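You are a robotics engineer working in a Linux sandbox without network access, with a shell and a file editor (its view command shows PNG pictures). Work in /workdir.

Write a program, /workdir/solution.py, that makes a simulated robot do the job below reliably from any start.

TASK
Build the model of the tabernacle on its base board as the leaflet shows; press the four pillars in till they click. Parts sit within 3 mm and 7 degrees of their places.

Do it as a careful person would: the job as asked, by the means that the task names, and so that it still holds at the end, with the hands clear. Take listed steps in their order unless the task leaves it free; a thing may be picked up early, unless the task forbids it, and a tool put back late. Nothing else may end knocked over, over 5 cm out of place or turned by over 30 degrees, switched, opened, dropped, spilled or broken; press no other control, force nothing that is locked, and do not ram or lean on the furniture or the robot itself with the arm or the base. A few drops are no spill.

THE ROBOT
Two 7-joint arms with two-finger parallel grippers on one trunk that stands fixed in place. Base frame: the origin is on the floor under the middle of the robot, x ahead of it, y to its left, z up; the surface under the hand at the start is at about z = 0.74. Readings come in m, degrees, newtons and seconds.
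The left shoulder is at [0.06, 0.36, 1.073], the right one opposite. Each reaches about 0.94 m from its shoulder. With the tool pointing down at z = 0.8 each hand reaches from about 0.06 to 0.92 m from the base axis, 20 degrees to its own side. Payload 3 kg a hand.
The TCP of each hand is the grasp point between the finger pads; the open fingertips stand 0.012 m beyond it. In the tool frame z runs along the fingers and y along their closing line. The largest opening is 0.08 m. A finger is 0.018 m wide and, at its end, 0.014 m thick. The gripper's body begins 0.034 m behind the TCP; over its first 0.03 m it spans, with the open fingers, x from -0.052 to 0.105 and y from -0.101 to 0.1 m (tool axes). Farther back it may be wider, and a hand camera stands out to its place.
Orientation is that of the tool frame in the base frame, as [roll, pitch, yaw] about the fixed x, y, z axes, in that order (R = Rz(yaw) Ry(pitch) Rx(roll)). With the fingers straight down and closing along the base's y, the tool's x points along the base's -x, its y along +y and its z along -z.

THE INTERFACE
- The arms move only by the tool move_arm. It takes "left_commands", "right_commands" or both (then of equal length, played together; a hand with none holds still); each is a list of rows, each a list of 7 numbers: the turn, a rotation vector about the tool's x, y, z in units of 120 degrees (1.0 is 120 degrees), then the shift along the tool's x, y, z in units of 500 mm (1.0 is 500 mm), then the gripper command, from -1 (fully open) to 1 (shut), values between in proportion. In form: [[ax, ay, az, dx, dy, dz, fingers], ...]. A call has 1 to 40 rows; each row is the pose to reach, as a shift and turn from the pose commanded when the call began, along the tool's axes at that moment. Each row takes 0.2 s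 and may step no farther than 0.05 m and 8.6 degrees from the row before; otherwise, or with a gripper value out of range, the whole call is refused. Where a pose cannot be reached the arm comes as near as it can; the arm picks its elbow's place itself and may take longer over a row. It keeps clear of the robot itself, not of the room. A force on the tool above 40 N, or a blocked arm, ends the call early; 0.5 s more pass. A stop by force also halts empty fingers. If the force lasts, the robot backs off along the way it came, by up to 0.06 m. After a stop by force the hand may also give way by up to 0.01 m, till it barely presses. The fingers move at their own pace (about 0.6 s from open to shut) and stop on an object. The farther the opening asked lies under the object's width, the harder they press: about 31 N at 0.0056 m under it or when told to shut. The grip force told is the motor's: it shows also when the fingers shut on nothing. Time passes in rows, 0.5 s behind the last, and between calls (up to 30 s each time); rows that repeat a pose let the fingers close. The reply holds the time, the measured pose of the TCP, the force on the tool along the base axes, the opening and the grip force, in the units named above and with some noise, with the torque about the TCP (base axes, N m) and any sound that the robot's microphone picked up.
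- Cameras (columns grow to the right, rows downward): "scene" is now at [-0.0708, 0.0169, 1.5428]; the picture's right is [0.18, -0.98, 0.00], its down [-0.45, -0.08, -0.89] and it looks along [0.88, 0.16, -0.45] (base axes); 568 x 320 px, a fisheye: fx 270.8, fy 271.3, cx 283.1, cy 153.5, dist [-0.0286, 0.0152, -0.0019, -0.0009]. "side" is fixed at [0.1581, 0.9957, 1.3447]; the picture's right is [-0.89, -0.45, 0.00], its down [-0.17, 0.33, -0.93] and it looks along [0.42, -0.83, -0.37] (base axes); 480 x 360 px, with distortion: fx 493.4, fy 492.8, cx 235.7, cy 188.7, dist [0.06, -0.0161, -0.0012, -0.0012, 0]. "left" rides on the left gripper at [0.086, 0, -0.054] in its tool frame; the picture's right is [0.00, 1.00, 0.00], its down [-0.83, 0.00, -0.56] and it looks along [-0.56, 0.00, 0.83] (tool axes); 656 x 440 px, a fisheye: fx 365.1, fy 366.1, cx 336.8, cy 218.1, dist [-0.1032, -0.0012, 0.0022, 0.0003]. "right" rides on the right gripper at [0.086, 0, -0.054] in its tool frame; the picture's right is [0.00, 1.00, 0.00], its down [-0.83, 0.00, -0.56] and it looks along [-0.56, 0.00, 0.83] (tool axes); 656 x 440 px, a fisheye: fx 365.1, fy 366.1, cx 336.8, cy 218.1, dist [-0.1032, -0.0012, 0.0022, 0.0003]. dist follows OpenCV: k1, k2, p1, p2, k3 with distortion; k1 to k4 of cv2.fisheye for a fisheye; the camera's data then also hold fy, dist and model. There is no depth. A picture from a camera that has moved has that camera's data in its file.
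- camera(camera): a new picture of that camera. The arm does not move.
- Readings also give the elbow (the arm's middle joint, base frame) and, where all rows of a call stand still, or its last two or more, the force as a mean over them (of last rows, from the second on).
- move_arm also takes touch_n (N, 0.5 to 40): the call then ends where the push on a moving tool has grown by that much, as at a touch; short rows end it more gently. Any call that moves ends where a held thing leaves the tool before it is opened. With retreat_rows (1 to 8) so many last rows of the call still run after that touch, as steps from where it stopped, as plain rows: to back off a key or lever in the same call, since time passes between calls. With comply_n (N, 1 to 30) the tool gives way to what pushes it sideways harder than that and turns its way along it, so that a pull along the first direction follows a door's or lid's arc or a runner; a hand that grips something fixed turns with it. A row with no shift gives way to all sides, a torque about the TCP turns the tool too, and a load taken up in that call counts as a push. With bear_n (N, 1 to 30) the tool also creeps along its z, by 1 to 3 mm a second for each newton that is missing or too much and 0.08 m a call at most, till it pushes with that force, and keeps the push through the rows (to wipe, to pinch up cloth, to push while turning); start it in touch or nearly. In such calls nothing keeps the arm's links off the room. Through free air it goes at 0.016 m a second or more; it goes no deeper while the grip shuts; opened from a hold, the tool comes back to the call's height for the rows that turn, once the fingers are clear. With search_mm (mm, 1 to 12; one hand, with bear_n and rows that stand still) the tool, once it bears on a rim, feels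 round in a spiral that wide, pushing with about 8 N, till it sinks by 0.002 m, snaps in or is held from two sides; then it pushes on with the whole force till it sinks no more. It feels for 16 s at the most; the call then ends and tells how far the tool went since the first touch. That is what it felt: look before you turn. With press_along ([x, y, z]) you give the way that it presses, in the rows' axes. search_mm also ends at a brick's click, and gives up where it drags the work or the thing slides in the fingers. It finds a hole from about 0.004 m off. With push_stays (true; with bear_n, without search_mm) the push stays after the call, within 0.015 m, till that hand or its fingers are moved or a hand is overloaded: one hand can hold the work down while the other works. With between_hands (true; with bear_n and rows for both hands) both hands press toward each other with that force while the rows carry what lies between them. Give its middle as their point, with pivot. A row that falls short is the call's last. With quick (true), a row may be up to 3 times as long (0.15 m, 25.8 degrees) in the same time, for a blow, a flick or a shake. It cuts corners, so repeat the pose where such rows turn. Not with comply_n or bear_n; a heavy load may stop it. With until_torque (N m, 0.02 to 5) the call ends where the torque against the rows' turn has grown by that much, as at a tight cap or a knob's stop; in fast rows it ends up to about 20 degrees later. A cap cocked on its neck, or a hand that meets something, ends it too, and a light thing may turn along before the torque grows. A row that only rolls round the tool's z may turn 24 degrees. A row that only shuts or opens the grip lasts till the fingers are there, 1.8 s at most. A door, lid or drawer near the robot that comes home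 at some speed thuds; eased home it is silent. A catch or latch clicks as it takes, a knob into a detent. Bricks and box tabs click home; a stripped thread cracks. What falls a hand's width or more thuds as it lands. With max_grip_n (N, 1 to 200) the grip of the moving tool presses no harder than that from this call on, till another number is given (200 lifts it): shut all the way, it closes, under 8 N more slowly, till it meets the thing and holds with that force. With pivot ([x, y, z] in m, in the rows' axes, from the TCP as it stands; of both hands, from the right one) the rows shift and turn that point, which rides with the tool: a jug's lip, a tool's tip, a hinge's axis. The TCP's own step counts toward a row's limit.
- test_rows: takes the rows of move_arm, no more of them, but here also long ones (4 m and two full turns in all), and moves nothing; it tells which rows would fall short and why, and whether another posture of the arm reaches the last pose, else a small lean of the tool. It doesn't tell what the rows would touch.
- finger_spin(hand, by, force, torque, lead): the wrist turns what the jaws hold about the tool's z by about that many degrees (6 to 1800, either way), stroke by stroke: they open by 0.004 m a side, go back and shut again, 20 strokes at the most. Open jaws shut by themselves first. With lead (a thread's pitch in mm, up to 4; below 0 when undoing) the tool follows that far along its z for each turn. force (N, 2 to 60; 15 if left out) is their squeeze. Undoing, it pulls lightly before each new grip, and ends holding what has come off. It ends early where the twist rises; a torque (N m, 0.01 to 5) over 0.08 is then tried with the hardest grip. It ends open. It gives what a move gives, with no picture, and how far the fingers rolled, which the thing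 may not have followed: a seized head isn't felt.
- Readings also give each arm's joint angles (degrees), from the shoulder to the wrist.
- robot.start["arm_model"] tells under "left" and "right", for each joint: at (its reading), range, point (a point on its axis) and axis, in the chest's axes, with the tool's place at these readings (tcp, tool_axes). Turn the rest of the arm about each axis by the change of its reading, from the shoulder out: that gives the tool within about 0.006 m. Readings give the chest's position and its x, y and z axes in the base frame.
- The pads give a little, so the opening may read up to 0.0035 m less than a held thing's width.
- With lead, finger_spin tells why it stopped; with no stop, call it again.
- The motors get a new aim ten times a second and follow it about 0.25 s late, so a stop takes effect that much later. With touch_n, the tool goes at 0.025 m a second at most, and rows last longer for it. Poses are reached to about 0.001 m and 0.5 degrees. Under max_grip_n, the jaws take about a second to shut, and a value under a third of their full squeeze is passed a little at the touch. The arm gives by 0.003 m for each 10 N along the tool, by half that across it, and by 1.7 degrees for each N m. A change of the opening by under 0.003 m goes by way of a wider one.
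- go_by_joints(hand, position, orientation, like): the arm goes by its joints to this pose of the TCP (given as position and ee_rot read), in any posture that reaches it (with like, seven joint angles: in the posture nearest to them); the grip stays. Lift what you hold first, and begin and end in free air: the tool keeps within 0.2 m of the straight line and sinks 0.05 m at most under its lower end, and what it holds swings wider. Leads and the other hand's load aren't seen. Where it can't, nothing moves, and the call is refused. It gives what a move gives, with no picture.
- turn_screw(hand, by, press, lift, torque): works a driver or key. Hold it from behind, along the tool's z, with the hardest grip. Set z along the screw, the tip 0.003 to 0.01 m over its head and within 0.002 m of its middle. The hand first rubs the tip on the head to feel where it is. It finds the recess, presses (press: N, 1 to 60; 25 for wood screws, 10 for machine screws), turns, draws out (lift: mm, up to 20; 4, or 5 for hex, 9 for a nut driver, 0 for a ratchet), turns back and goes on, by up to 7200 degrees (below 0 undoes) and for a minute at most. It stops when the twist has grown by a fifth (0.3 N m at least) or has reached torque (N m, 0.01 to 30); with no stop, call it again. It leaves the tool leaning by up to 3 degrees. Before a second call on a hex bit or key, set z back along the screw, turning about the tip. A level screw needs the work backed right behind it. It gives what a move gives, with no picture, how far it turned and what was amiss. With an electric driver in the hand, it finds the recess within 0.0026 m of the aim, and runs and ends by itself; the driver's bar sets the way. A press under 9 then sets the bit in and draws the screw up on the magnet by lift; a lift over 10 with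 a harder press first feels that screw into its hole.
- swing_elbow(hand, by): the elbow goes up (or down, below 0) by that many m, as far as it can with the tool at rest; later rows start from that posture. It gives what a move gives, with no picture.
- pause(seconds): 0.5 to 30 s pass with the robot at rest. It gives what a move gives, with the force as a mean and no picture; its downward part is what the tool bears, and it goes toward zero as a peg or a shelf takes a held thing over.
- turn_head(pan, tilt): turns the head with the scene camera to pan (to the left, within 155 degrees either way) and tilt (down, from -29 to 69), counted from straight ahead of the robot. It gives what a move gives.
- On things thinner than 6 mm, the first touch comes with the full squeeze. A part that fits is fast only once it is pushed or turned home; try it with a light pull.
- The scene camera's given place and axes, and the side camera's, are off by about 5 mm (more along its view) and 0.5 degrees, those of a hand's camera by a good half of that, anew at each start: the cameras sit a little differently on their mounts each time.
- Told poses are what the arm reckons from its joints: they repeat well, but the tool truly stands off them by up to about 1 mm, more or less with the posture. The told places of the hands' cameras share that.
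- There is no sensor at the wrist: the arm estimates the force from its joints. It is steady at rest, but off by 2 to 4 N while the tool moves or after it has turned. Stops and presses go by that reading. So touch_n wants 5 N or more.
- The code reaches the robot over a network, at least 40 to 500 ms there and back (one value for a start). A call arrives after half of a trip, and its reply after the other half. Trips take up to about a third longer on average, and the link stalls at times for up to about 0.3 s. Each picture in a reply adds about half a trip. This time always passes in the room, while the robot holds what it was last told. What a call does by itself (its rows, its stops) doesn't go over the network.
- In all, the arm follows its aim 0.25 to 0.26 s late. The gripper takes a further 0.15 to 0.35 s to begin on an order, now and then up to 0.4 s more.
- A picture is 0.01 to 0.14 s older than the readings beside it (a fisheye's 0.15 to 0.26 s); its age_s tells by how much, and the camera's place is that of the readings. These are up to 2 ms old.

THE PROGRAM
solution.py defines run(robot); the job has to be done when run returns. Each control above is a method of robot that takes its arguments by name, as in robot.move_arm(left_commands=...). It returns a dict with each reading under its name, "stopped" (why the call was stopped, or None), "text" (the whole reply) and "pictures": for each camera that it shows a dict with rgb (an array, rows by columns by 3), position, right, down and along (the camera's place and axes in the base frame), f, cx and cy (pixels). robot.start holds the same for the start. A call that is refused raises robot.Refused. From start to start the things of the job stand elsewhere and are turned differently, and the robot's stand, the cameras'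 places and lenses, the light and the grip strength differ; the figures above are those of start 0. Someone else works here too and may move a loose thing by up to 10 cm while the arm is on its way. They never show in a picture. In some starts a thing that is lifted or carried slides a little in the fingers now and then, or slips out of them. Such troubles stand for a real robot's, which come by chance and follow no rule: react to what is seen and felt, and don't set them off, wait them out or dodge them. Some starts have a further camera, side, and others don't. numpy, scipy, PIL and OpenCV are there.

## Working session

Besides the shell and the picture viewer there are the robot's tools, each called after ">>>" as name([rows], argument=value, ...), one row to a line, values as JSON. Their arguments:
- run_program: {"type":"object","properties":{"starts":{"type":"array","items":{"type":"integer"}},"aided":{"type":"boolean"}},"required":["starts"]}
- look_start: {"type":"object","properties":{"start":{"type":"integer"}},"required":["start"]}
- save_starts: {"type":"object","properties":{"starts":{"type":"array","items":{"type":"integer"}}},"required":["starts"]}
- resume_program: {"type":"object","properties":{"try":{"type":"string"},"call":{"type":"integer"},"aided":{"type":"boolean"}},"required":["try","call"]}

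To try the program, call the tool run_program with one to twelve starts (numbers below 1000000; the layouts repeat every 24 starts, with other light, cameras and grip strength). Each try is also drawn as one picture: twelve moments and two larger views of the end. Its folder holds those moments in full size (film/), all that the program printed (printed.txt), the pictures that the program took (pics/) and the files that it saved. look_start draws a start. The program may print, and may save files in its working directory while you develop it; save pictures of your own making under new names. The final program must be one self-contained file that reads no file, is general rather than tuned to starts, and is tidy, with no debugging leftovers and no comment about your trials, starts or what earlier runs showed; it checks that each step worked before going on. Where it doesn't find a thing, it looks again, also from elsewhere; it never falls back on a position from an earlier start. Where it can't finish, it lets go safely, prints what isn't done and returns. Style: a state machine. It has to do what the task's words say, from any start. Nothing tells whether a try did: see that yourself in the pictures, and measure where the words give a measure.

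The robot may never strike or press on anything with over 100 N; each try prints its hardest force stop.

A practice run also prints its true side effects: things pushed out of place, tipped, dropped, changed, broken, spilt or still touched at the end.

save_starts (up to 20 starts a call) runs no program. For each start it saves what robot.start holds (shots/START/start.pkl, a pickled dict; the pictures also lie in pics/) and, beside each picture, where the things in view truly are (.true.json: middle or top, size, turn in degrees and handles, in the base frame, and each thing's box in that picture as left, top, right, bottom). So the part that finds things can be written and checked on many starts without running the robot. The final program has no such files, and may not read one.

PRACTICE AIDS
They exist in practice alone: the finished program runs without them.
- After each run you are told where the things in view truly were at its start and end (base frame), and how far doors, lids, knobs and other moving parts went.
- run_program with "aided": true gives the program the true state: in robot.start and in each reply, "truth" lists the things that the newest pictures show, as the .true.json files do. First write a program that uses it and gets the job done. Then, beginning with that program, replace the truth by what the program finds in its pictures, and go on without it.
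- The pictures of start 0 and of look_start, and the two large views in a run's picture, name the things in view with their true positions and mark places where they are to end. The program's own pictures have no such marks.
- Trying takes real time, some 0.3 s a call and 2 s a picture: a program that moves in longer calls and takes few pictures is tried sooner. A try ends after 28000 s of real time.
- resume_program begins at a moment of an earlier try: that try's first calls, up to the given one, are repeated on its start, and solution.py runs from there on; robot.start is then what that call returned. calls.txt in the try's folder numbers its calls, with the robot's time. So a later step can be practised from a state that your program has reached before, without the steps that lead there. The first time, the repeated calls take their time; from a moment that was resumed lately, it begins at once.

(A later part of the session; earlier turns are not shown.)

```bash
cd /workdir; cat src/a_geometry.py src/b_kit.py
```

```text
"""Builds the tabernacle model on its base board with two arms and their hand cameras.

Lengths are in m and angles in degrees, but the kit is described in mm. A pose is a 4 x 4 matrix.
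"""
import collections
import contextlib
import enum
import functools
import itertools
import re

import cv2
import numpy as np
from scipy.spatial import ConvexHull
from scipy.spatial.transform import Rotation

MM = 0.001
UP = np.array([0.0, 0.0, 1.0])
TABLE_TOP = 0.74


# ---------------------------------------------------------------- poses

def shift(x=0.0, y=0.0, z=0.0):
    pose = np.eye(4)
    pose[:3, 3] = x, y, z
    return pose


def turn(axis, degrees):
    c, s = np.cos(np.radians(degrees)), np.sin(np.radians(degrees))
    i, j = {'x': (1, 2), 'y': (2, 0), 'z': (0, 1)}[axis]
    pose = np.eye(4)
    pose[i, i], pose[i, j], pose[j, i], pose[j, j] = c, -s, s, c
    return pose


def upright(x, y, z, yaw):
    return shift(x, y, z) @ turn('z', yaw)


def nudge(six):
    """The pose made by a shift and a rotation vector in degrees."""
    pose = shift(*six[:3])
    pose[:3, :3] = cv2.Rodrigues(np.radians(np.asarray(six[3:], float)))[0]
    return pose


def six_of(pose):
    return np.r_[pose[:3, 3], Rotation.from_matrix(pose[:3, :3]).as_rotvec(degrees=True)]


def inverse(pose):
    back = np.eye(4)
    back[:3, :3] = pose[:3, :3].T
    back[:3, 3] = -pose[:3, :3].T @ pose[:3, 3]
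    return back


def about(frame, axis, degrees):
    """The change of pose that a turn about an axis of the frame makes."""
    return frame @ turn(axis, degrees) @ inverse(frame)


def apply(pose, points):
    return np.asarray(points, float) @ pose[:3, :3].T + pose[:3, 3]


def unit(vectors):
    return vectors / (np.linalg.norm(vectors, axis=-1, keepdims=True) + 1e-12)


def yaw_of(pose):
    return np.degrees(np.arctan2(pose[1, 0] - pose[0, 1], pose[0, 0] + pose[1, 1]))


def lean_of(pose):
    return np.degrees(np.arccos(np.clip(pose[2, 2], -1, 1)))


def apart(a, b):
    """Distance and angle between two poses."""
    six = six_of(inverse(a) @ b)
    return np.linalg.norm(six[:3]), np.linalg.norm(six[3:])


# ---------------------------------------------------------------- solids

COLOURS = {
    'unknown': (120, 120, 120), 'table': (85, 99, 114), 'wood': (176, 154, 110), 'recess': (132, 115, 83),
    'silver': (175, 174, 165), 'hole': (48, 45, 39), 'gold': (160, 124, 34), 'bronze': (135, 77, 37),
    'flame': (215, 92, 33), 'water': (70, 137, 182), 'bread': (196, 178, 132), 'grey': (112, 108, 97),
    'coal': (60, 46, 39), 'red': (165, 58, 58), 'purple': (98, 70, 130), 'paper': (195, 191, 177),
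    'warm table': (85, 92, 99), 'hidden': (120, 120, 120)}
PAINT = {name: index for index, name in enumerate(COLOURS)}


class Solid:
    """A convex body between two rings of corners, given in mm; its side edges may be those of a round surface."""

    def __init__(self, lower, upper, paint, rounded=False):
        lower, upper = np.asarray(lower, float) * MM, np.asarray(upper, float) * MM
        self.lower, self.upper, self.paint, self.rounded = lower, upper, PAINT[paint], rounded
        self.corners = np.r_[lower, upper]
        self.centre = self.corners.mean(0)
        self.radius = np.linalg.norm(self.corners - self.centre, axis=1).max()
        sides = np.cross(np.roll(upper, -1, 0) - lower, upper - np.roll(lower, -1, 0))
        caps = [np.cross(ring - ring.mean(0), np.roll(ring, -1, 0) - ring.mean(0)).sum(0) for ring in (lower, upper)]
        normals, anchors = unit(np.r_[sides, caps]), np.r_[lower, lower[:1], upper[:1]]
        self.normals = normals * np.sign(np.sum(normals * (anchors - self.centre), 1))[:, None]
        self.offsets = np.sum(self.normals * anchors, 1)

    def at(self, pose):
        return Solid(apply(pose, self.lower) / MM, apply(pose, self.upper) / MM, list(PAINT)[self.paint], self.rounded)

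    def edges(self):
        """Each edge as its two ends, the normals of its two faces and whether it is only a facet's border."""
        count = len(self.lower)
        for i in range(count):
            j = (i + 1) % count
            yield self.lower[i], self.lower[j], self.normals[i], self.normals[count], False
            yield self.upper[i], self.upper[j], self.normals[i], self.normals[count + 1], False
            yield self.lower[j], self.upper[j], self.normals[i], self.normals[j], self.rounded


def rectangle(x, y, long, wide, z):
    return [(x + a * long / 2, y + b * wide / 2, z) for a, b in ((-1, -1), (1, -1), (1, 1), (-1, 1))]


def circle(x, y, radius, z, count):
    return [(x + radius * np.cos(a), y + radius * np.sin(a), z) for a in np.arange(count) * 2 * np.pi / count]


def block(x, y, long, wide, z0, z1, paint):
    return [Solid(rectangle(x, y, long, wide, z0), rectangle(x, y, long, wide, z1), paint)]


def lathe(x, y, profile, paint, count=24):
    """A round body from its profile, a list of (radius, height)."""
    rings = [circle(x, y, radius, z, count) for radius, z in profile]
    return [Solid(a, b, paint, True) for a, b in zip(rings, rings[1:]) if a[0][2] != b[0][2]]


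def rod(a, b, radius, paint):
    a, b = np.array(a, float), np.array(b, float)
    across = np.linalg.svd((b - a)[None])[2][1:]
    ring = np.array(circle(0, 0, radius, 0, 10))[:, :2] @ across
    return [Solid(a + ring, b + ring, paint, True)]


def fence(x, y, outer, bottom, top, z0, z1, paint):
    """Four walls round a pocket; outer, bottom and top are the (length, width) of the outside and of the pocket."""
    rings = [rectangle(x, y, *size, z) for size, z in ((outer, z0), (bottom, z0), (outer, z1), (top, z1))]
    a, b, c, d = rings
    return [Solid([a[k - 1], a[k], b[k], b[k - 1]], [c[k - 1], c[k], d[k], d[k - 1]], paint) for k in range(4)]


def hoop(inner, outer, z0, z1, paint, count=32):
    a, b, c, d = (circle(0, 0, radius, z, count) for z in (z0, z1) for radius in (outer, inner))
    return [Solid([a[k - 1], a[k], b[k], b[k - 1]], [c[k - 1], c[k], d[k], d[k - 1]], paint) for k in range(count)]


def patch(x, y, long, wide, z, paint):
    """The mouth of a pocket, drawn on the face that it is cut into."""
    return block(x, y, long, wide, z - 0.02, z + 0.02, paint)


def spot(x, y, radius, z, paint):
    return lathe(x, y, [(radius, z - 0.02), (radius, z + 0.02)], paint)


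class Shape:
    """A rigid body made of solids, with at least so many sample points along each of their edges."""

    def __init__(self, solids, spacing=1.5 * MM, least=1):
        self.solids = solids
        self.centres = np.array([solid.centre for solid in solids])
        self.radii = np.array([solid.radius for solid in solids])
        self.corners = np.concatenate([solid.corners for solid in solids])
        self.low, self.high = self.corners.min(0), self.corners.max(0)
        self.centre = (self.low + self.high) / 2
        self.radius = np.linalg.norm(self.corners - self.centre, axis=1).max()
        rows = []
        for solid in solids:
            for number, (a, b, left, right, facet) in enumerate(solid.edges()):
                length = np.linalg.norm(b - a)
                if length < 0.3 * MM or (number % 3 == 0 and self.is_flat(solid)):
                    continue
                count = max(1 if solid.rounded else least, round(length / spacing))
                for part in (np.arange(count) + 0.5) / count:
                    rows.append(np.r_[a + part * (b - a), (b - a) / length, left, right, facet, min(1.0, length / spacing)])
        rows = np.array(rows)
        self.points, self.tangents, self.left, self.right = (rows[:, k:k + 3] for k in (0, 3, 6, 9))
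        self.facet, self.share = rows[:, 12] > 0, rows[:, 13]

    @staticmethod
    def is_flat(solid):
        return np.linalg.norm(solid.upper[0] - solid.lower[0]) < 0.1 * MM


class Body:
    """A shape at a pose."""

    def __init__(self, shape, pose):
        self.shape, self.pose = shape, pose

    @property
    def centre(self):
        return apply(self.pose, self.shape.centre)


def cast(eye, rays, bodies):
    """What each ray from the eye meets first: its distance, paint, face normal and the body's index (or -1)."""
    depth, paint = np.full(len(rays), np.inf), np.zeros(len(rays), int)
    normal, owner = np.zeros((len(rays), 3)), np.full(len(rays), -1)
    for number, body in enumerate(bodies):
        shape, start = body.shape, apply(inverse(body.pose), eye)
        own = rays @ body.pose[:3, :3]
        sight = shape.centre - start
        near = np.flatnonzero(sight @ sight - np.maximum(own @ sight, 0) ** 2 < shape.radius ** 2)
        if not len(near):
            continue
        sights = shape.centres - start
        close = np.sum(sights ** 2, 1) - np.maximum(own[near] @ sights.T, 0) ** 2 < shape.radii ** 2
        for index in np.flatnonzero(close.any(0)):
            solid, some = shape.solids[index], near[close[:, index]]
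            slope = own[some] @ solid.normals.T
            reach = (solid.offsets - solid.normals @ start) / np.where(slope == 0, 1e-12, slope)
            entries = np.where(slope < 0, reach, -np.inf)
            enter, leave = entries.max(1), np.where(slope >= 0, reach, np.inf).min(1)
            hit = (enter < leave) & (enter > 0) & (enter < depth[some])
            some = some[hit]
            depth[some], paint[some], owner[some] = enter[hit], solid.paint, number
            normal[some] = solid.normals[entries[hit].argmax(1)] @ body.pose[:3, :3].T
    return depth, paint, normal, owner


# ---------------------------------------------------------------- clearance

class Boxes:
    """Boxes as the poses of their middles and their half sizes."""

    def __init__(self, frames, halves):
        self.frames, self.halves = frames, halves

    @staticmethod
    def of(rows):
        """From rows of (x, y, long, wide, z0, z1) in mm."""
        rows = np.array(rows, float).reshape(-1, 6) * MM
        frames = np.array([shift(x, y, (z0 + z1) / 2) for x, y, _, _, z0, z1 in rows]).reshape(-1, 4, 4)
        return Boxes(frames, np.c_[rows[:, 2:4], rows[:, 5] - rows[:, 4]] / 2)

    def __add__(self, other):
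        return Boxes(np.r_[self.frames, other.frames], np.r_[self.halves, other.halves])

    def at(self, pose):
        return Boxes(pose @ self.frames, self.halves)

    def columns(self):
        """Upright boxes that enclose these and all that lies under them; a sloping box gives several steps."""
        frames, halves = [], []
        for frame, half in zip(self.frames, self.halves):
            spreads = np.linalg.norm(frame[:2, :3], axis=0) * half
            level = turn('z', np.degrees(np.arctan2(*frame[1::-1, spreads.argmax()])))
            slopes = spreads * np.abs(frame[2, :3])
            axis, count = np.eye(3)[slopes.argmax()], 1 + int(slopes.max() / (4 * MM))
            for part in np.arange(1 - count, count, 2) / count:
                frames.append(shift(*apply(frame, part * axis * half) - 0.1 * UP) @ level)
                halves.append(np.abs(level[:3, :3].T @ frame[:3, :3]) @ (half * (1 - axis + axis / count)) + 0.1 * UP)
        return Boxes(np.array(frames), np.array(halves))

    def clearance(self, poses, other, enough=0.03):
        """For each of the poses given to these boxes, at least how far they stay from the other boxes."""
        frames = (np.reshape(poses, (-1, 1, 4, 4)) @ self.frames).reshape(-1, 4, 4)
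        halves = np.tile(self.halves, (len(frames) // len(self.halves), 1))
        spans = [np.einsum('nij,nj->ni', np.abs(f[:, :3, :3]), h) for f, h in ((frames, halves), (other.frames, other.halves))]
        gaps = np.abs(frames[:, None, :3, 3] - other.frames[:, :3, 3]) - spans[0][:, None] - spans[1]
        i, j = np.nonzero((gaps < enough).all(2))
        back = frames[i, :3, :3].transpose(0, 2, 1)
        turned = back @ other.frames[j, :3, :3]
        offset = back @ (other.frames[j, :3, 3:] - frames[i, :3, 3:])
        theirs = turned.transpose(0, 2, 1)
        ours = np.broadcast_to(np.eye(3), theirs.shape)
        axes = np.concatenate([ours, theirs, unit(np.cross(ours[:, :, None], theirs[:, None])).reshape(-1, 9, 3)], 1)
        spaces = np.abs(axes @ offset) - np.abs(axes) @ halves[i, :, None] - np.abs(axes @ turned) @ other.halves[j, :, None]
        least = np.full(len(frames) // len(self.halves), enough)
        np.minimum.at(least, i // len(self.halves), spaces.max((1, 2)))
        return least

    def distance(self, points):
        """From each point to the nearest box."""
        local = np.einsum('...mi,mij->...mj', points[..., None, :] - self.frames[:, :3, 3], self.frames[:, :3, :3])
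        return np.linalg.norm(np.maximum(np.abs(local) - self.halves, 0), axis=-1).min(-1)


# ---------------------------------------------------------------- the kit

SIGNS = (-1, 1)
CORNERS = tuple(itertools.product(SIGNS, SIGNS))
BOARD_TOP, RECESS_FLOOR, SLOT_TOP, BAR = 19, 15, 30, 64
SOCKETS = [(u, 46 * v) for u in (-82, 58) for v in SIGNS]
SLOTS = [(-126, 46 * v, 55.7, 12.6) for v in SIGNS] + [(-12, 46 * v, 107.7, 12.6) for v in SIGNS] + [(-164, 0, 12.6, 75.4)]
RACK_PITCH, RACK_FLOOR = 35, 5


class Kind:
    """A sort of thing.

    It has a look (solids), boxes that enclose it (x, y, long, wide, z0, z1), grips (the point between the pads, the
    direction of the closing line, the width there), rough grips (the same, with the closing line's slope for the
    width) and the number of ways it can be turned about z and be the same.
    """

    def __init__(self, name, solids, boxes, grips=(), rough=(), turns=2, spacing=1.2, least=1):
        self.name, self.shape, self.grips, self.turns = name, Shape(solids, spacing * MM, least), grips, turns
        self.boxes, self.rough = Boxes.of(boxes), rough
        self.round = turns > 4
        self.height = self.shape.high[2]

    def alike(self, pose):
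        """The poses in which it is the same as in this one."""
        return [pose @ turn('z', yaw) for yaw in np.arange(0, 360, 360 / self.turns)]

    def yaws(self, step):
        """Turns about z that differ in how they look."""
        return np.arange(0, 360 / self.turns, step)


@functools.lru_cache(maxsize=None)
def rests_of(kind):
    """The poses in which a kind can firmly stand or lie on the floor z = 0, but for a turn about z."""
    shape, rests = kind.shape, []
    corners = shape.corners - np.average(shape.centres, 0, [ConvexHull(solid.corners).volume for solid in shape.solids])
    for normal in sorted(ConvexHull(corners).equations[:, :3], key=lambda normal: normal[2]):
        azimuth = 0 if kind.round else np.degrees(np.arctan2(normal[1], normal[0]))
        pose = turn('y', np.degrees(np.arccos(np.clip(-normal[2], -1, 1)))) @ turn('z', -azimuth)
        level, *rocked = (-apply(turn(axis, angle) @ pose, corners)[:, 2].min()
                          for axis, angle in (('x', 0), ('x', -14), ('x', 14), ('y', -14), ('y', 14)))
        if min(rocked) > level - 0.1 * MM and all(same[2, :3] @ rest[2, :3] < 0.98 for rest in rests for same in kind.alike(pose)):
            rests.append(shift(z=-apply(pose, shape.corners)[:, 2].min()) @ pose)
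    return rests


def squarely(z, along_x, along_y):
    return [((0, 0, z), 0, along_x), ((0, 0, z), 90, along_y)]


def anywhere(z, width, step=15):
    return [((0, 0, z), direction, width) for direction in range(0, 180, step)]


def askew(z, slopes=(-20, -10, 0, 10, 20), step=10):
    return [((0, 0, z), direction, slope) for direction in range(0, 180, step) for slope in slopes]


def horns(offset, z0, z1, paint):
    return [s for a, b in CORNERS for s in lathe(a * offset, b * offset, [(1.7, z0), (0.5, z1)], paint, 10)]


def make_board():
    solids = block(0, 0, 364, 150, 3, BOARD_TOP, 'wood') + spot(97.4, 0, 10.2, BOARD_TOP, 'recess')
    for recess in ((-126, 0, 19.5, 31.5), (-52, 0, 15.3, 15.3), (4.2, 20, 30.2, 17.5), (4, -20, 23.3, 15.3),
                   (149.8, 0, 42.4, 42.4)):
        solids += patch(*recess, BOARD_TOP, 'recess')
    for u, v, long, wide in SLOTS:
        inner = np.array([long - 7, wide - 7])
        solids += block(u, v, long, wide, BOARD_TOP, SLOT_TOP - 1.5, 'hidden') + patch(u, v, *inner, SLOT_TOP - 1.5, 'hole')
        solids += fence(u, v, (long, wide), inner, inner + 3, SLOT_TOP - 1.5, SLOT_TOP, 'silver')
    for u, v in SOCKETS:
        solids += block(u, v, 17.8, 17.8, BOARD_TOP, SLOT_TOP - 0.5, 'recess') + patch(u, v, 17.8, 17.8, SLOT_TOP - 0.5, 'silver')
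    boxes = [(0, 0, 364, 150, 0, BOARD_TOP)] + [(*slot, 0, SLOT_TOP) for slot in SLOTS]
    boxes += [(u, v, 18, 18, 0, SLOT_TOP) for u, v in SOCKETS]
    grips = [((u, 46 * v, 28), 90, 12.6) for u in (-31, -12, 30) for v in SIGNS]
    return Kind('base board', solids, boxes, grips, turns=1, spacing=3)


def make_rack():
    """The rack is too wide to hold; its grip puts the open fingers before its front end, to push it."""
    gaps = [(k * RACK_PITCH, 5.7 if k < 2 else 3.9) for k in range(-3, 4)]
    stops = [-121] + [x + side * gap / 2 for x, gap in gaps for side in SIGNS] + [121]
    solids = block(0, 0, 242, 90, 0, RACK_FLOOR, 'grey')
    for a, b in zip(stops[::2], stops[1::2]):
        solids += block((a + b) / 2, 0, b - a, 90, RACK_FLOOR, 13, 'grey')
    for x, gap in gaps:
        solids += block(x, 0, gap, 89.9, RACK_FLOOR, 12.9, 'hole')
    return Kind('panel rack', solids, [(0, 0, 242, 90, 0, 13)], [((-134, 0, 11), 90, 36)], turns=1, spacing=4)


def make_holder():
    solids = block(0, 0, 76, 76, 0, 19.5, 'grey')
    for a, b in CORNERS:
        solids += spot(21 * a, 21 * b, 7.6, 19.5, 'hole')
    return Kind('pillar holder', solids, [(0, 0, 76, 76, 0, 19.5)], turns=4, spacing=3)


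def make_leaflet():
    """The leaflet leans back from its foot. Its grips put the fingers beside an edge, to push it."""
    lean = turn('y', 23.5)
    sheet = block(0.75, 0, 1.5, 422, 1, 350, 'paper') + block(0, 0, 0.2, 402, 12, 340, 'unknown')
    solids = [solid.at(lean) for solid in sheet] + block(96, 0, 188, 422, 0, 2, 'paper')
    grips = [((0.435 * z - 3, 241 * side, z), 90, 0) for side in SIGNS for z in (90, 150)]
    kind = Kind('leaflet', solids, [(110, 0, 110, 424, 0, 115), (96, 0, 188, 424, 0, 2)], grips, turns=1, spacing=4)
    kind.boxes += Boxes.of([(30, 0, 60, 424, 0, 355)]).at(lean)
    return kind


def make_altar():
    solids = block(0, 0, 40, 40, 0, 21.8, 'bronze') + fence(0, 0, (40, 40), (29.6, 29.6), (29.6, 29.6), 21.8, 29, 'bronze')
    boxes = [(0, 0, 40, 40, 0, 29)] + [(17.8 * a, 17.8 * b, 3.6, 3.6, 29, 34) for a, b in CORNERS]
    return Kind('bronze altar', solids + horns(17.8, 29, 33.5, 'bronze'), boxes, squarely(17, 40, 40), askew(22), turns=4)


def make_foot():
    solids = lathe(0, 0, [(9, 0), (9, 12.9), (6.6, 17), (7, 19.2), (2.9, 19.2), (2.9, 24.3), (1.9, 25.5)], 'bronze')
    return Kind('laver foot', solids, [(0, 0, 17, 17, 0, 19), (0, 0, 6, 6, 19, 26)], anywhere(12, 18), askew(13), turns=24)


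def make_lampstand():
    solids = block(0, 0, 22, 14, 0, 14, 'gold') + lathe(0, 0, [(3.5, 14), (1.6, 19), (1.6, 44.7)], 'gold', 12)
    for k in range(-3, 4):
        solids += lathe(6 * k, 0, [(2.1, 44.7), (2.1, 48.5)], 'gold', 12)
    for k in (1, 2, 3):
        arc = [(6 * k * np.cos(a), 0, 39 - 6 * k * np.sin(a)) for a in np.linspace(0, np.pi, 2 * k + 3)]
        path = [(6 * k, 0, 44.7)] + arc + [(-6 * k, 0, 44.7)]
        for a, b in zip(path, path[1:]):
            solids += rod(a, b, 1.4, 'gold')
    boxes = [(0, 0, 22, 14, 0, 14), (0, 0, 7, 7, 14, 20), (0, 0, 40, 4.2, 20, 49)]
    return Kind('lampstand', solids, boxes, [((0, 0, 36), 90, 4)], askew(40, [0]) + askew(11, [0], 90))


def make_showbread():
    solids = block(0, 0, 28, 16, 0, 5.7, 'gold') + block(0, 0, 30, 18, 15.4, 22.2, 'gold')
    for a, b in CORNERS:
        solids += block(11.5 * a, 5.5 * b, 3.8, 3.8, 5.7, 15.4, 'gold')
    for a in SIGNS:
        solids += lathe(7 * a, 0, [(5.4, 22.2), (5.4, 30.3)], 'bread')
    boxes = [(0, 0, 30, 18, 0, 22.2), (0, 0, 25, 11, 22, 31)]
    return Kind('showbread table', solids, boxes, squarely(15, 30, 18) + [((0, 0, 22), 90, 18)], askew(21, [0]))


def make_incense():
    solids = block(0, 0, 14, 14, 0, 26.6, 'gold') + block(0, 0, 16, 16, 26.6, 30.1, 'gold') + horns(6, 30.1, 34.5, 'gold')
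    return Kind('incense altar', solids, [(0, 0, 16, 16, 0, 35)], squarely(22, 16, 16), askew(26, [0]), turns=4)


def make_ark():
    solids = block(0, 0, 18, 30, 0, 11.6, 'gold') + fence(0, 0, (18, 30), (13, 24.2), (13, 24.2), 11.6, 25, 'gold')
    for a in SIGNS:
        solids += rod((10.2 * a, -27, 8.1), (10.2 * a, 27, 8.1), 1.3, 'gold')
    boxes = [(0, 0, 18, 30, 0, 25)] + [(10.2 * a, 0, 2.6, 54, 6.8, 9.4) for a in SIGNS]
    return Kind('ark', solids, boxes, squarely(17, 18, 30) + [((0, 0, 20), 0, 18)], askew(21))


def make_grate():
    solids = block(0, 0, 28, 28, 0, 5.1, 'coal') + lathe(0, 0, [(8.1, 5.1), (8.1, 19.1), (0.6, 27.7)], 'flame')
    return Kind('fire grate', solids, [(0, 0, 28, 28, 0, 5.1), (0, 0, 15, 15, 5, 28)], anywhere(15, 16.2), askew(16), turns=4)


def make_basin():
    solids = lathe(0, 0, [(7.8, 0), (13.1, 4.2), (16.1, 8.7), (16.1, 16)], 'bronze', 32)
    solids += hoop(14.6, 16.1, 16, 17.6, 'bronze') + spot(0, 0, 14.6, 16, 'water')
    return Kind('laver basin', solids, [(0, 0, 32, 20, 0, 17.6), (0, 0, 20, 32, 0, 17.6)], anywhere(10, 32.2), askew(14), turns=24)


def make_lid():
    solids = block(0, 0, 10.7, 22.4, 0, 6.7, 'gold') + block(0, 0, 18, 30, 6.7, 9.7, 'gold')
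    for b in SIGNS:
        solids += lathe(0, 10.3 * b, [(3.7, 9.7), (2.5, 19.4), (1.8, 21), (1, 24)], 'gold', 12)
    for a, b in CORNERS:
        tip = [(x, y, 25.2 + (4.5 - b * y) / 4) for x, y, _ in rectangle(4.6 * a, 4.5 * b, 2.2, 6.9, 0)]
        solids.append(Solid(rectangle(4.6 * a, 9.4 * b, 2.2, 6.9, 9.7), tip, 'gold'))
    grips = [((0, 0, z), 0, 11.4) for z in (17, 19.5)]
    return Kind('ark lid', solids, [(0, 0, 18, 30, 0, 9.7), (0, 0, 11.4, 28, 9.7, 26)], grips, askew(10.5, [0]))


def make_pillar():
    profile = [(2.6, 0), (3.9, 1.9), (3.9, 9.8), (6, 9.8), (6, 73), (7.4, 78), (7.4, 79.5), (2.6, 79.5), (2.6, 88), (0.9, 91.5)]
    boxes = [(0, 0, 12, 12, 0, 73), (0, 0, 14, 14, 73, 80), (0, 0, 5, 5, 80, 92)]
    rough = [grip for z in (22, 43, 78) for grip in askew(z, [0], 15)]
    return Kind('pillar', lathe(0, 0, profile, 'gold'), boxes, anywhere(64, 14), rough, turns=24, spacing=1.5)


def make_wall(name, length):
    solids = block(0, 0, length - 8, 5, 0, 10, 'gold') + block(0, 0, length, 4.6, 10, 75.6, 'gold')
    grips, corner = [((0, 0, z), 90, 4.5) for z in (56, 62)], length / 2 - 10
    rough = [((0, 0, z), 0, 0) for z in (25, 40, 54, 66) if length < 80] + [((k * corner, 0, 37.8), 90, 90) for k in (-0.9, -0.5, 0, 0.5, 0.9)]
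    rough += [((side * corner, 0, z), 90, 0) for side in SIGNS for z in (45, 62)]
    return Kind(name, solids, [(0, 0, length, 4.5, 0, 76)], grips, rough, spacing=2, least=10)


def make_curtain(name, paint):
    solids = block(0, 0, 70, 2.9, 0, 64, paint) + block(0, 0, 112, 14, 64, 70.5, paint)
    for a in SIGNS:
        solids += spot(46 * a, 0, 3.2, 70.5, 'hole')
    boxes = [(0, 0, 70, 2.9, 0, 64), (0, 0, 112, 14, 64, 70.5)]
    rough = [((0, 0, z), 0, 0) for z in (30, 43)] + [((x, 0, 35.2), 90, 90) for x in (-22, 0, 22)]
    return Kind(name, solids, boxes, [((0, 0, 63), 90, 14)], rough, spacing=2, least=6)


BOARD, RACK, HOLDER, LEAFLET = make_board(), make_rack(), make_holder(), make_leaflet()
ALTAR, FOOT, LAMPSTAND, SHOWBREAD = make_altar(), make_foot(), make_lampstand(), make_showbread()
INCENSE, ARK, GRATE, BASIN, LID, PILLAR = make_incense(), make_ark(), make_grate(), make_basin(), make_lid(), make_pillar()
SHORT_WALL, LONG_WALL, END_WALL = make_wall('short wall', 56), make_wall('long wall', 108), make_wall('end wall', 76)
SCREEN, VEIL = make_curtain('red screen', 'red'), make_curtain('purple veil', 'purple')
FURNITURE = (ALTAR, FOOT, LAMPSTAND, SHOWBREAD, INCENSE, ARK, GRATE, BASIN, LID)
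WALLS, CURTAINS = (SHORT_WALL, LONG_WALL, END_WALL), (SCREEN, VEIL)
PUSHED = (RACK, LEAFLET)
RACK_LOAD = (SHORT_WALL, LONG_WALL, END_WALL, SHORT_WALL, LONG_WALL, VEIL, SCREEN)


def spot_on(x, y, z, yaw=0):
    return upright(x * MM, y * MM, z * MM, yaw)


RACK_SPOTS = [spot_on(k * RACK_PITCH, 0, RACK_FLOOR, 90) for k in range(-3, 4)]
ON_END = [spot_on(-37.8 * side, 0, 54) @ turn('y', 90 * side) for side in SIGNS]
HOLDER_SPOTS = [spot_on(21 * a, 21 * b, 2) for a, b in CORNERS]


class Seat:
    """A place for a part: the leaflet's step, what goes there, on which kind of host, where on it and how deep it goes in."""

    def __init__(self, step, kind, host, spot, depth):
        self.step, self.kind, self.host, self.spot, self.depth = step, kind, host, spot, depth * MM


def leaflet_seats():
    """The seats in the leaflet's order; within a step the far and the low parts come first."""
    recesses = ((ALTAR, 149.8, 0), (FOOT, 97.4, 0), (SHOWBREAD, 4.2, 20), (INCENSE, -52, 0), (ARK, -126, 0), (LAMPSTAND, 4, -20))
    seats = [Seat(2, kind, BOARD, spot_on(u, v, RECESS_FLOOR), 4) for kind, u, v in recesses]
    seats += [Seat(3, GRATE, ALTAR, spot_on(0, 0, 21.8), 7.2), Seat(3, BASIN, FOOT, spot_on(0, 0, 19.2), 6.3),
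              Seat(3, LID, ARK, spot_on(0, 0, 18.3), 6.7)]
    seats += [Seat(4, PILLAR, BOARD, spot_on(u, v, 18.3), 11) for u, v in sorted(SOCKETS, key=lambda place: -place[1])]
    seats += [Seat(5, kind, BOARD, spot_on(u, v, 20, yaw), 10) for kind, u, v, yaw in (
        (SHORT_WALL, -126, 46, 0), (LONG_WALL, -12, 46, 0), (END_WALL, -164, 0, 90), (SHORT_WALL, -126, -46, 0),
        (LONG_WALL, -12, -46, 0))]
    return seats + [Seat(6, kind, BOARD, spot_on(u, 0, 33.8, 90), 12) for kind, u in ((SCREEN, 58), (VEIL, -82))]


def loaded(kind, loads):
    """The shape of a kind with things at its spots."""
    solids = [solid.at(spot) for load, spot in loads for solid in load.shape.solids]
    return Shape(kind.shape.solids + solids, 1.0)


# ---------------------------------------------------------------- the hand

PAD_POINT, FINGERTIP, WIDEST = 7 * MM, 12 * MM, 80 * MM
CAMERA_AT, CAMERA_SLANT = np.array([86, 0, -54]) * MM, 34
DOWN = turn('y', 180)
HAND = Boxes.of([(0, 0, 48, 202, -50, -34), (0, 0, 64, 206, -150, -50), (-39, 0, 26, 36, -82, -42), (92, 0, 42, 44, -90, -44),
                 (60, 0, 60, 44, -110, -80), (0, 0, 92, 92, -290, -150)])
PAD_EDGES = np.array([point for side in SIGNS for k in np.linspace(-5, 5, 12)
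                      for point in ((9, side * 49.35, 2 + k), (k, side * 49.4, -4.75))]) * MM
PAD_ALONG, PAD_OUTWARD = np.tile([(0, 0, 1), (1, 0, 0)], (24, 1)), np.sign(PAD_EDGES) * (0, 1, 0)


def finger_boxes(gap):
    return Boxes.of([(0, side * (gap / MM + inner + outer) / 2, wide, outer - inner, z0, z1) for side in SIGNS
                     for wide, inner, outer, z0, z1 in ((18, 0, 14.1, -8, 12), (19, 3, 20, -15, -8), (21, 6, 26.5, -34, -15))])


@functools.lru_cache(maxsize=None)
def hand_shape(gap):
    """What the hand hides from its camera at an opening in mm."""
    solids = block(0, 0, 41, 208, -100, -34, 'hidden')
    for side in SIGNS:
        rings = [rectangle(0, side * (gap / 2 + (inner + outer) / 2), wide, outer - inner, z) for z, wide, inner, outer in (
            (12.5, 18.5, -0.3, 15), (-8, 18.5, -0.3, 17), (-8.5, 18.5, 4, 17), (-22, 22, 8, 27.5), (-34, 22, 8, 27.5))]
        solids += [Solid(a, b, 'hidden') for a, b in zip(rings, rings[1:])]
    return Shape(solids, 1.0)
```

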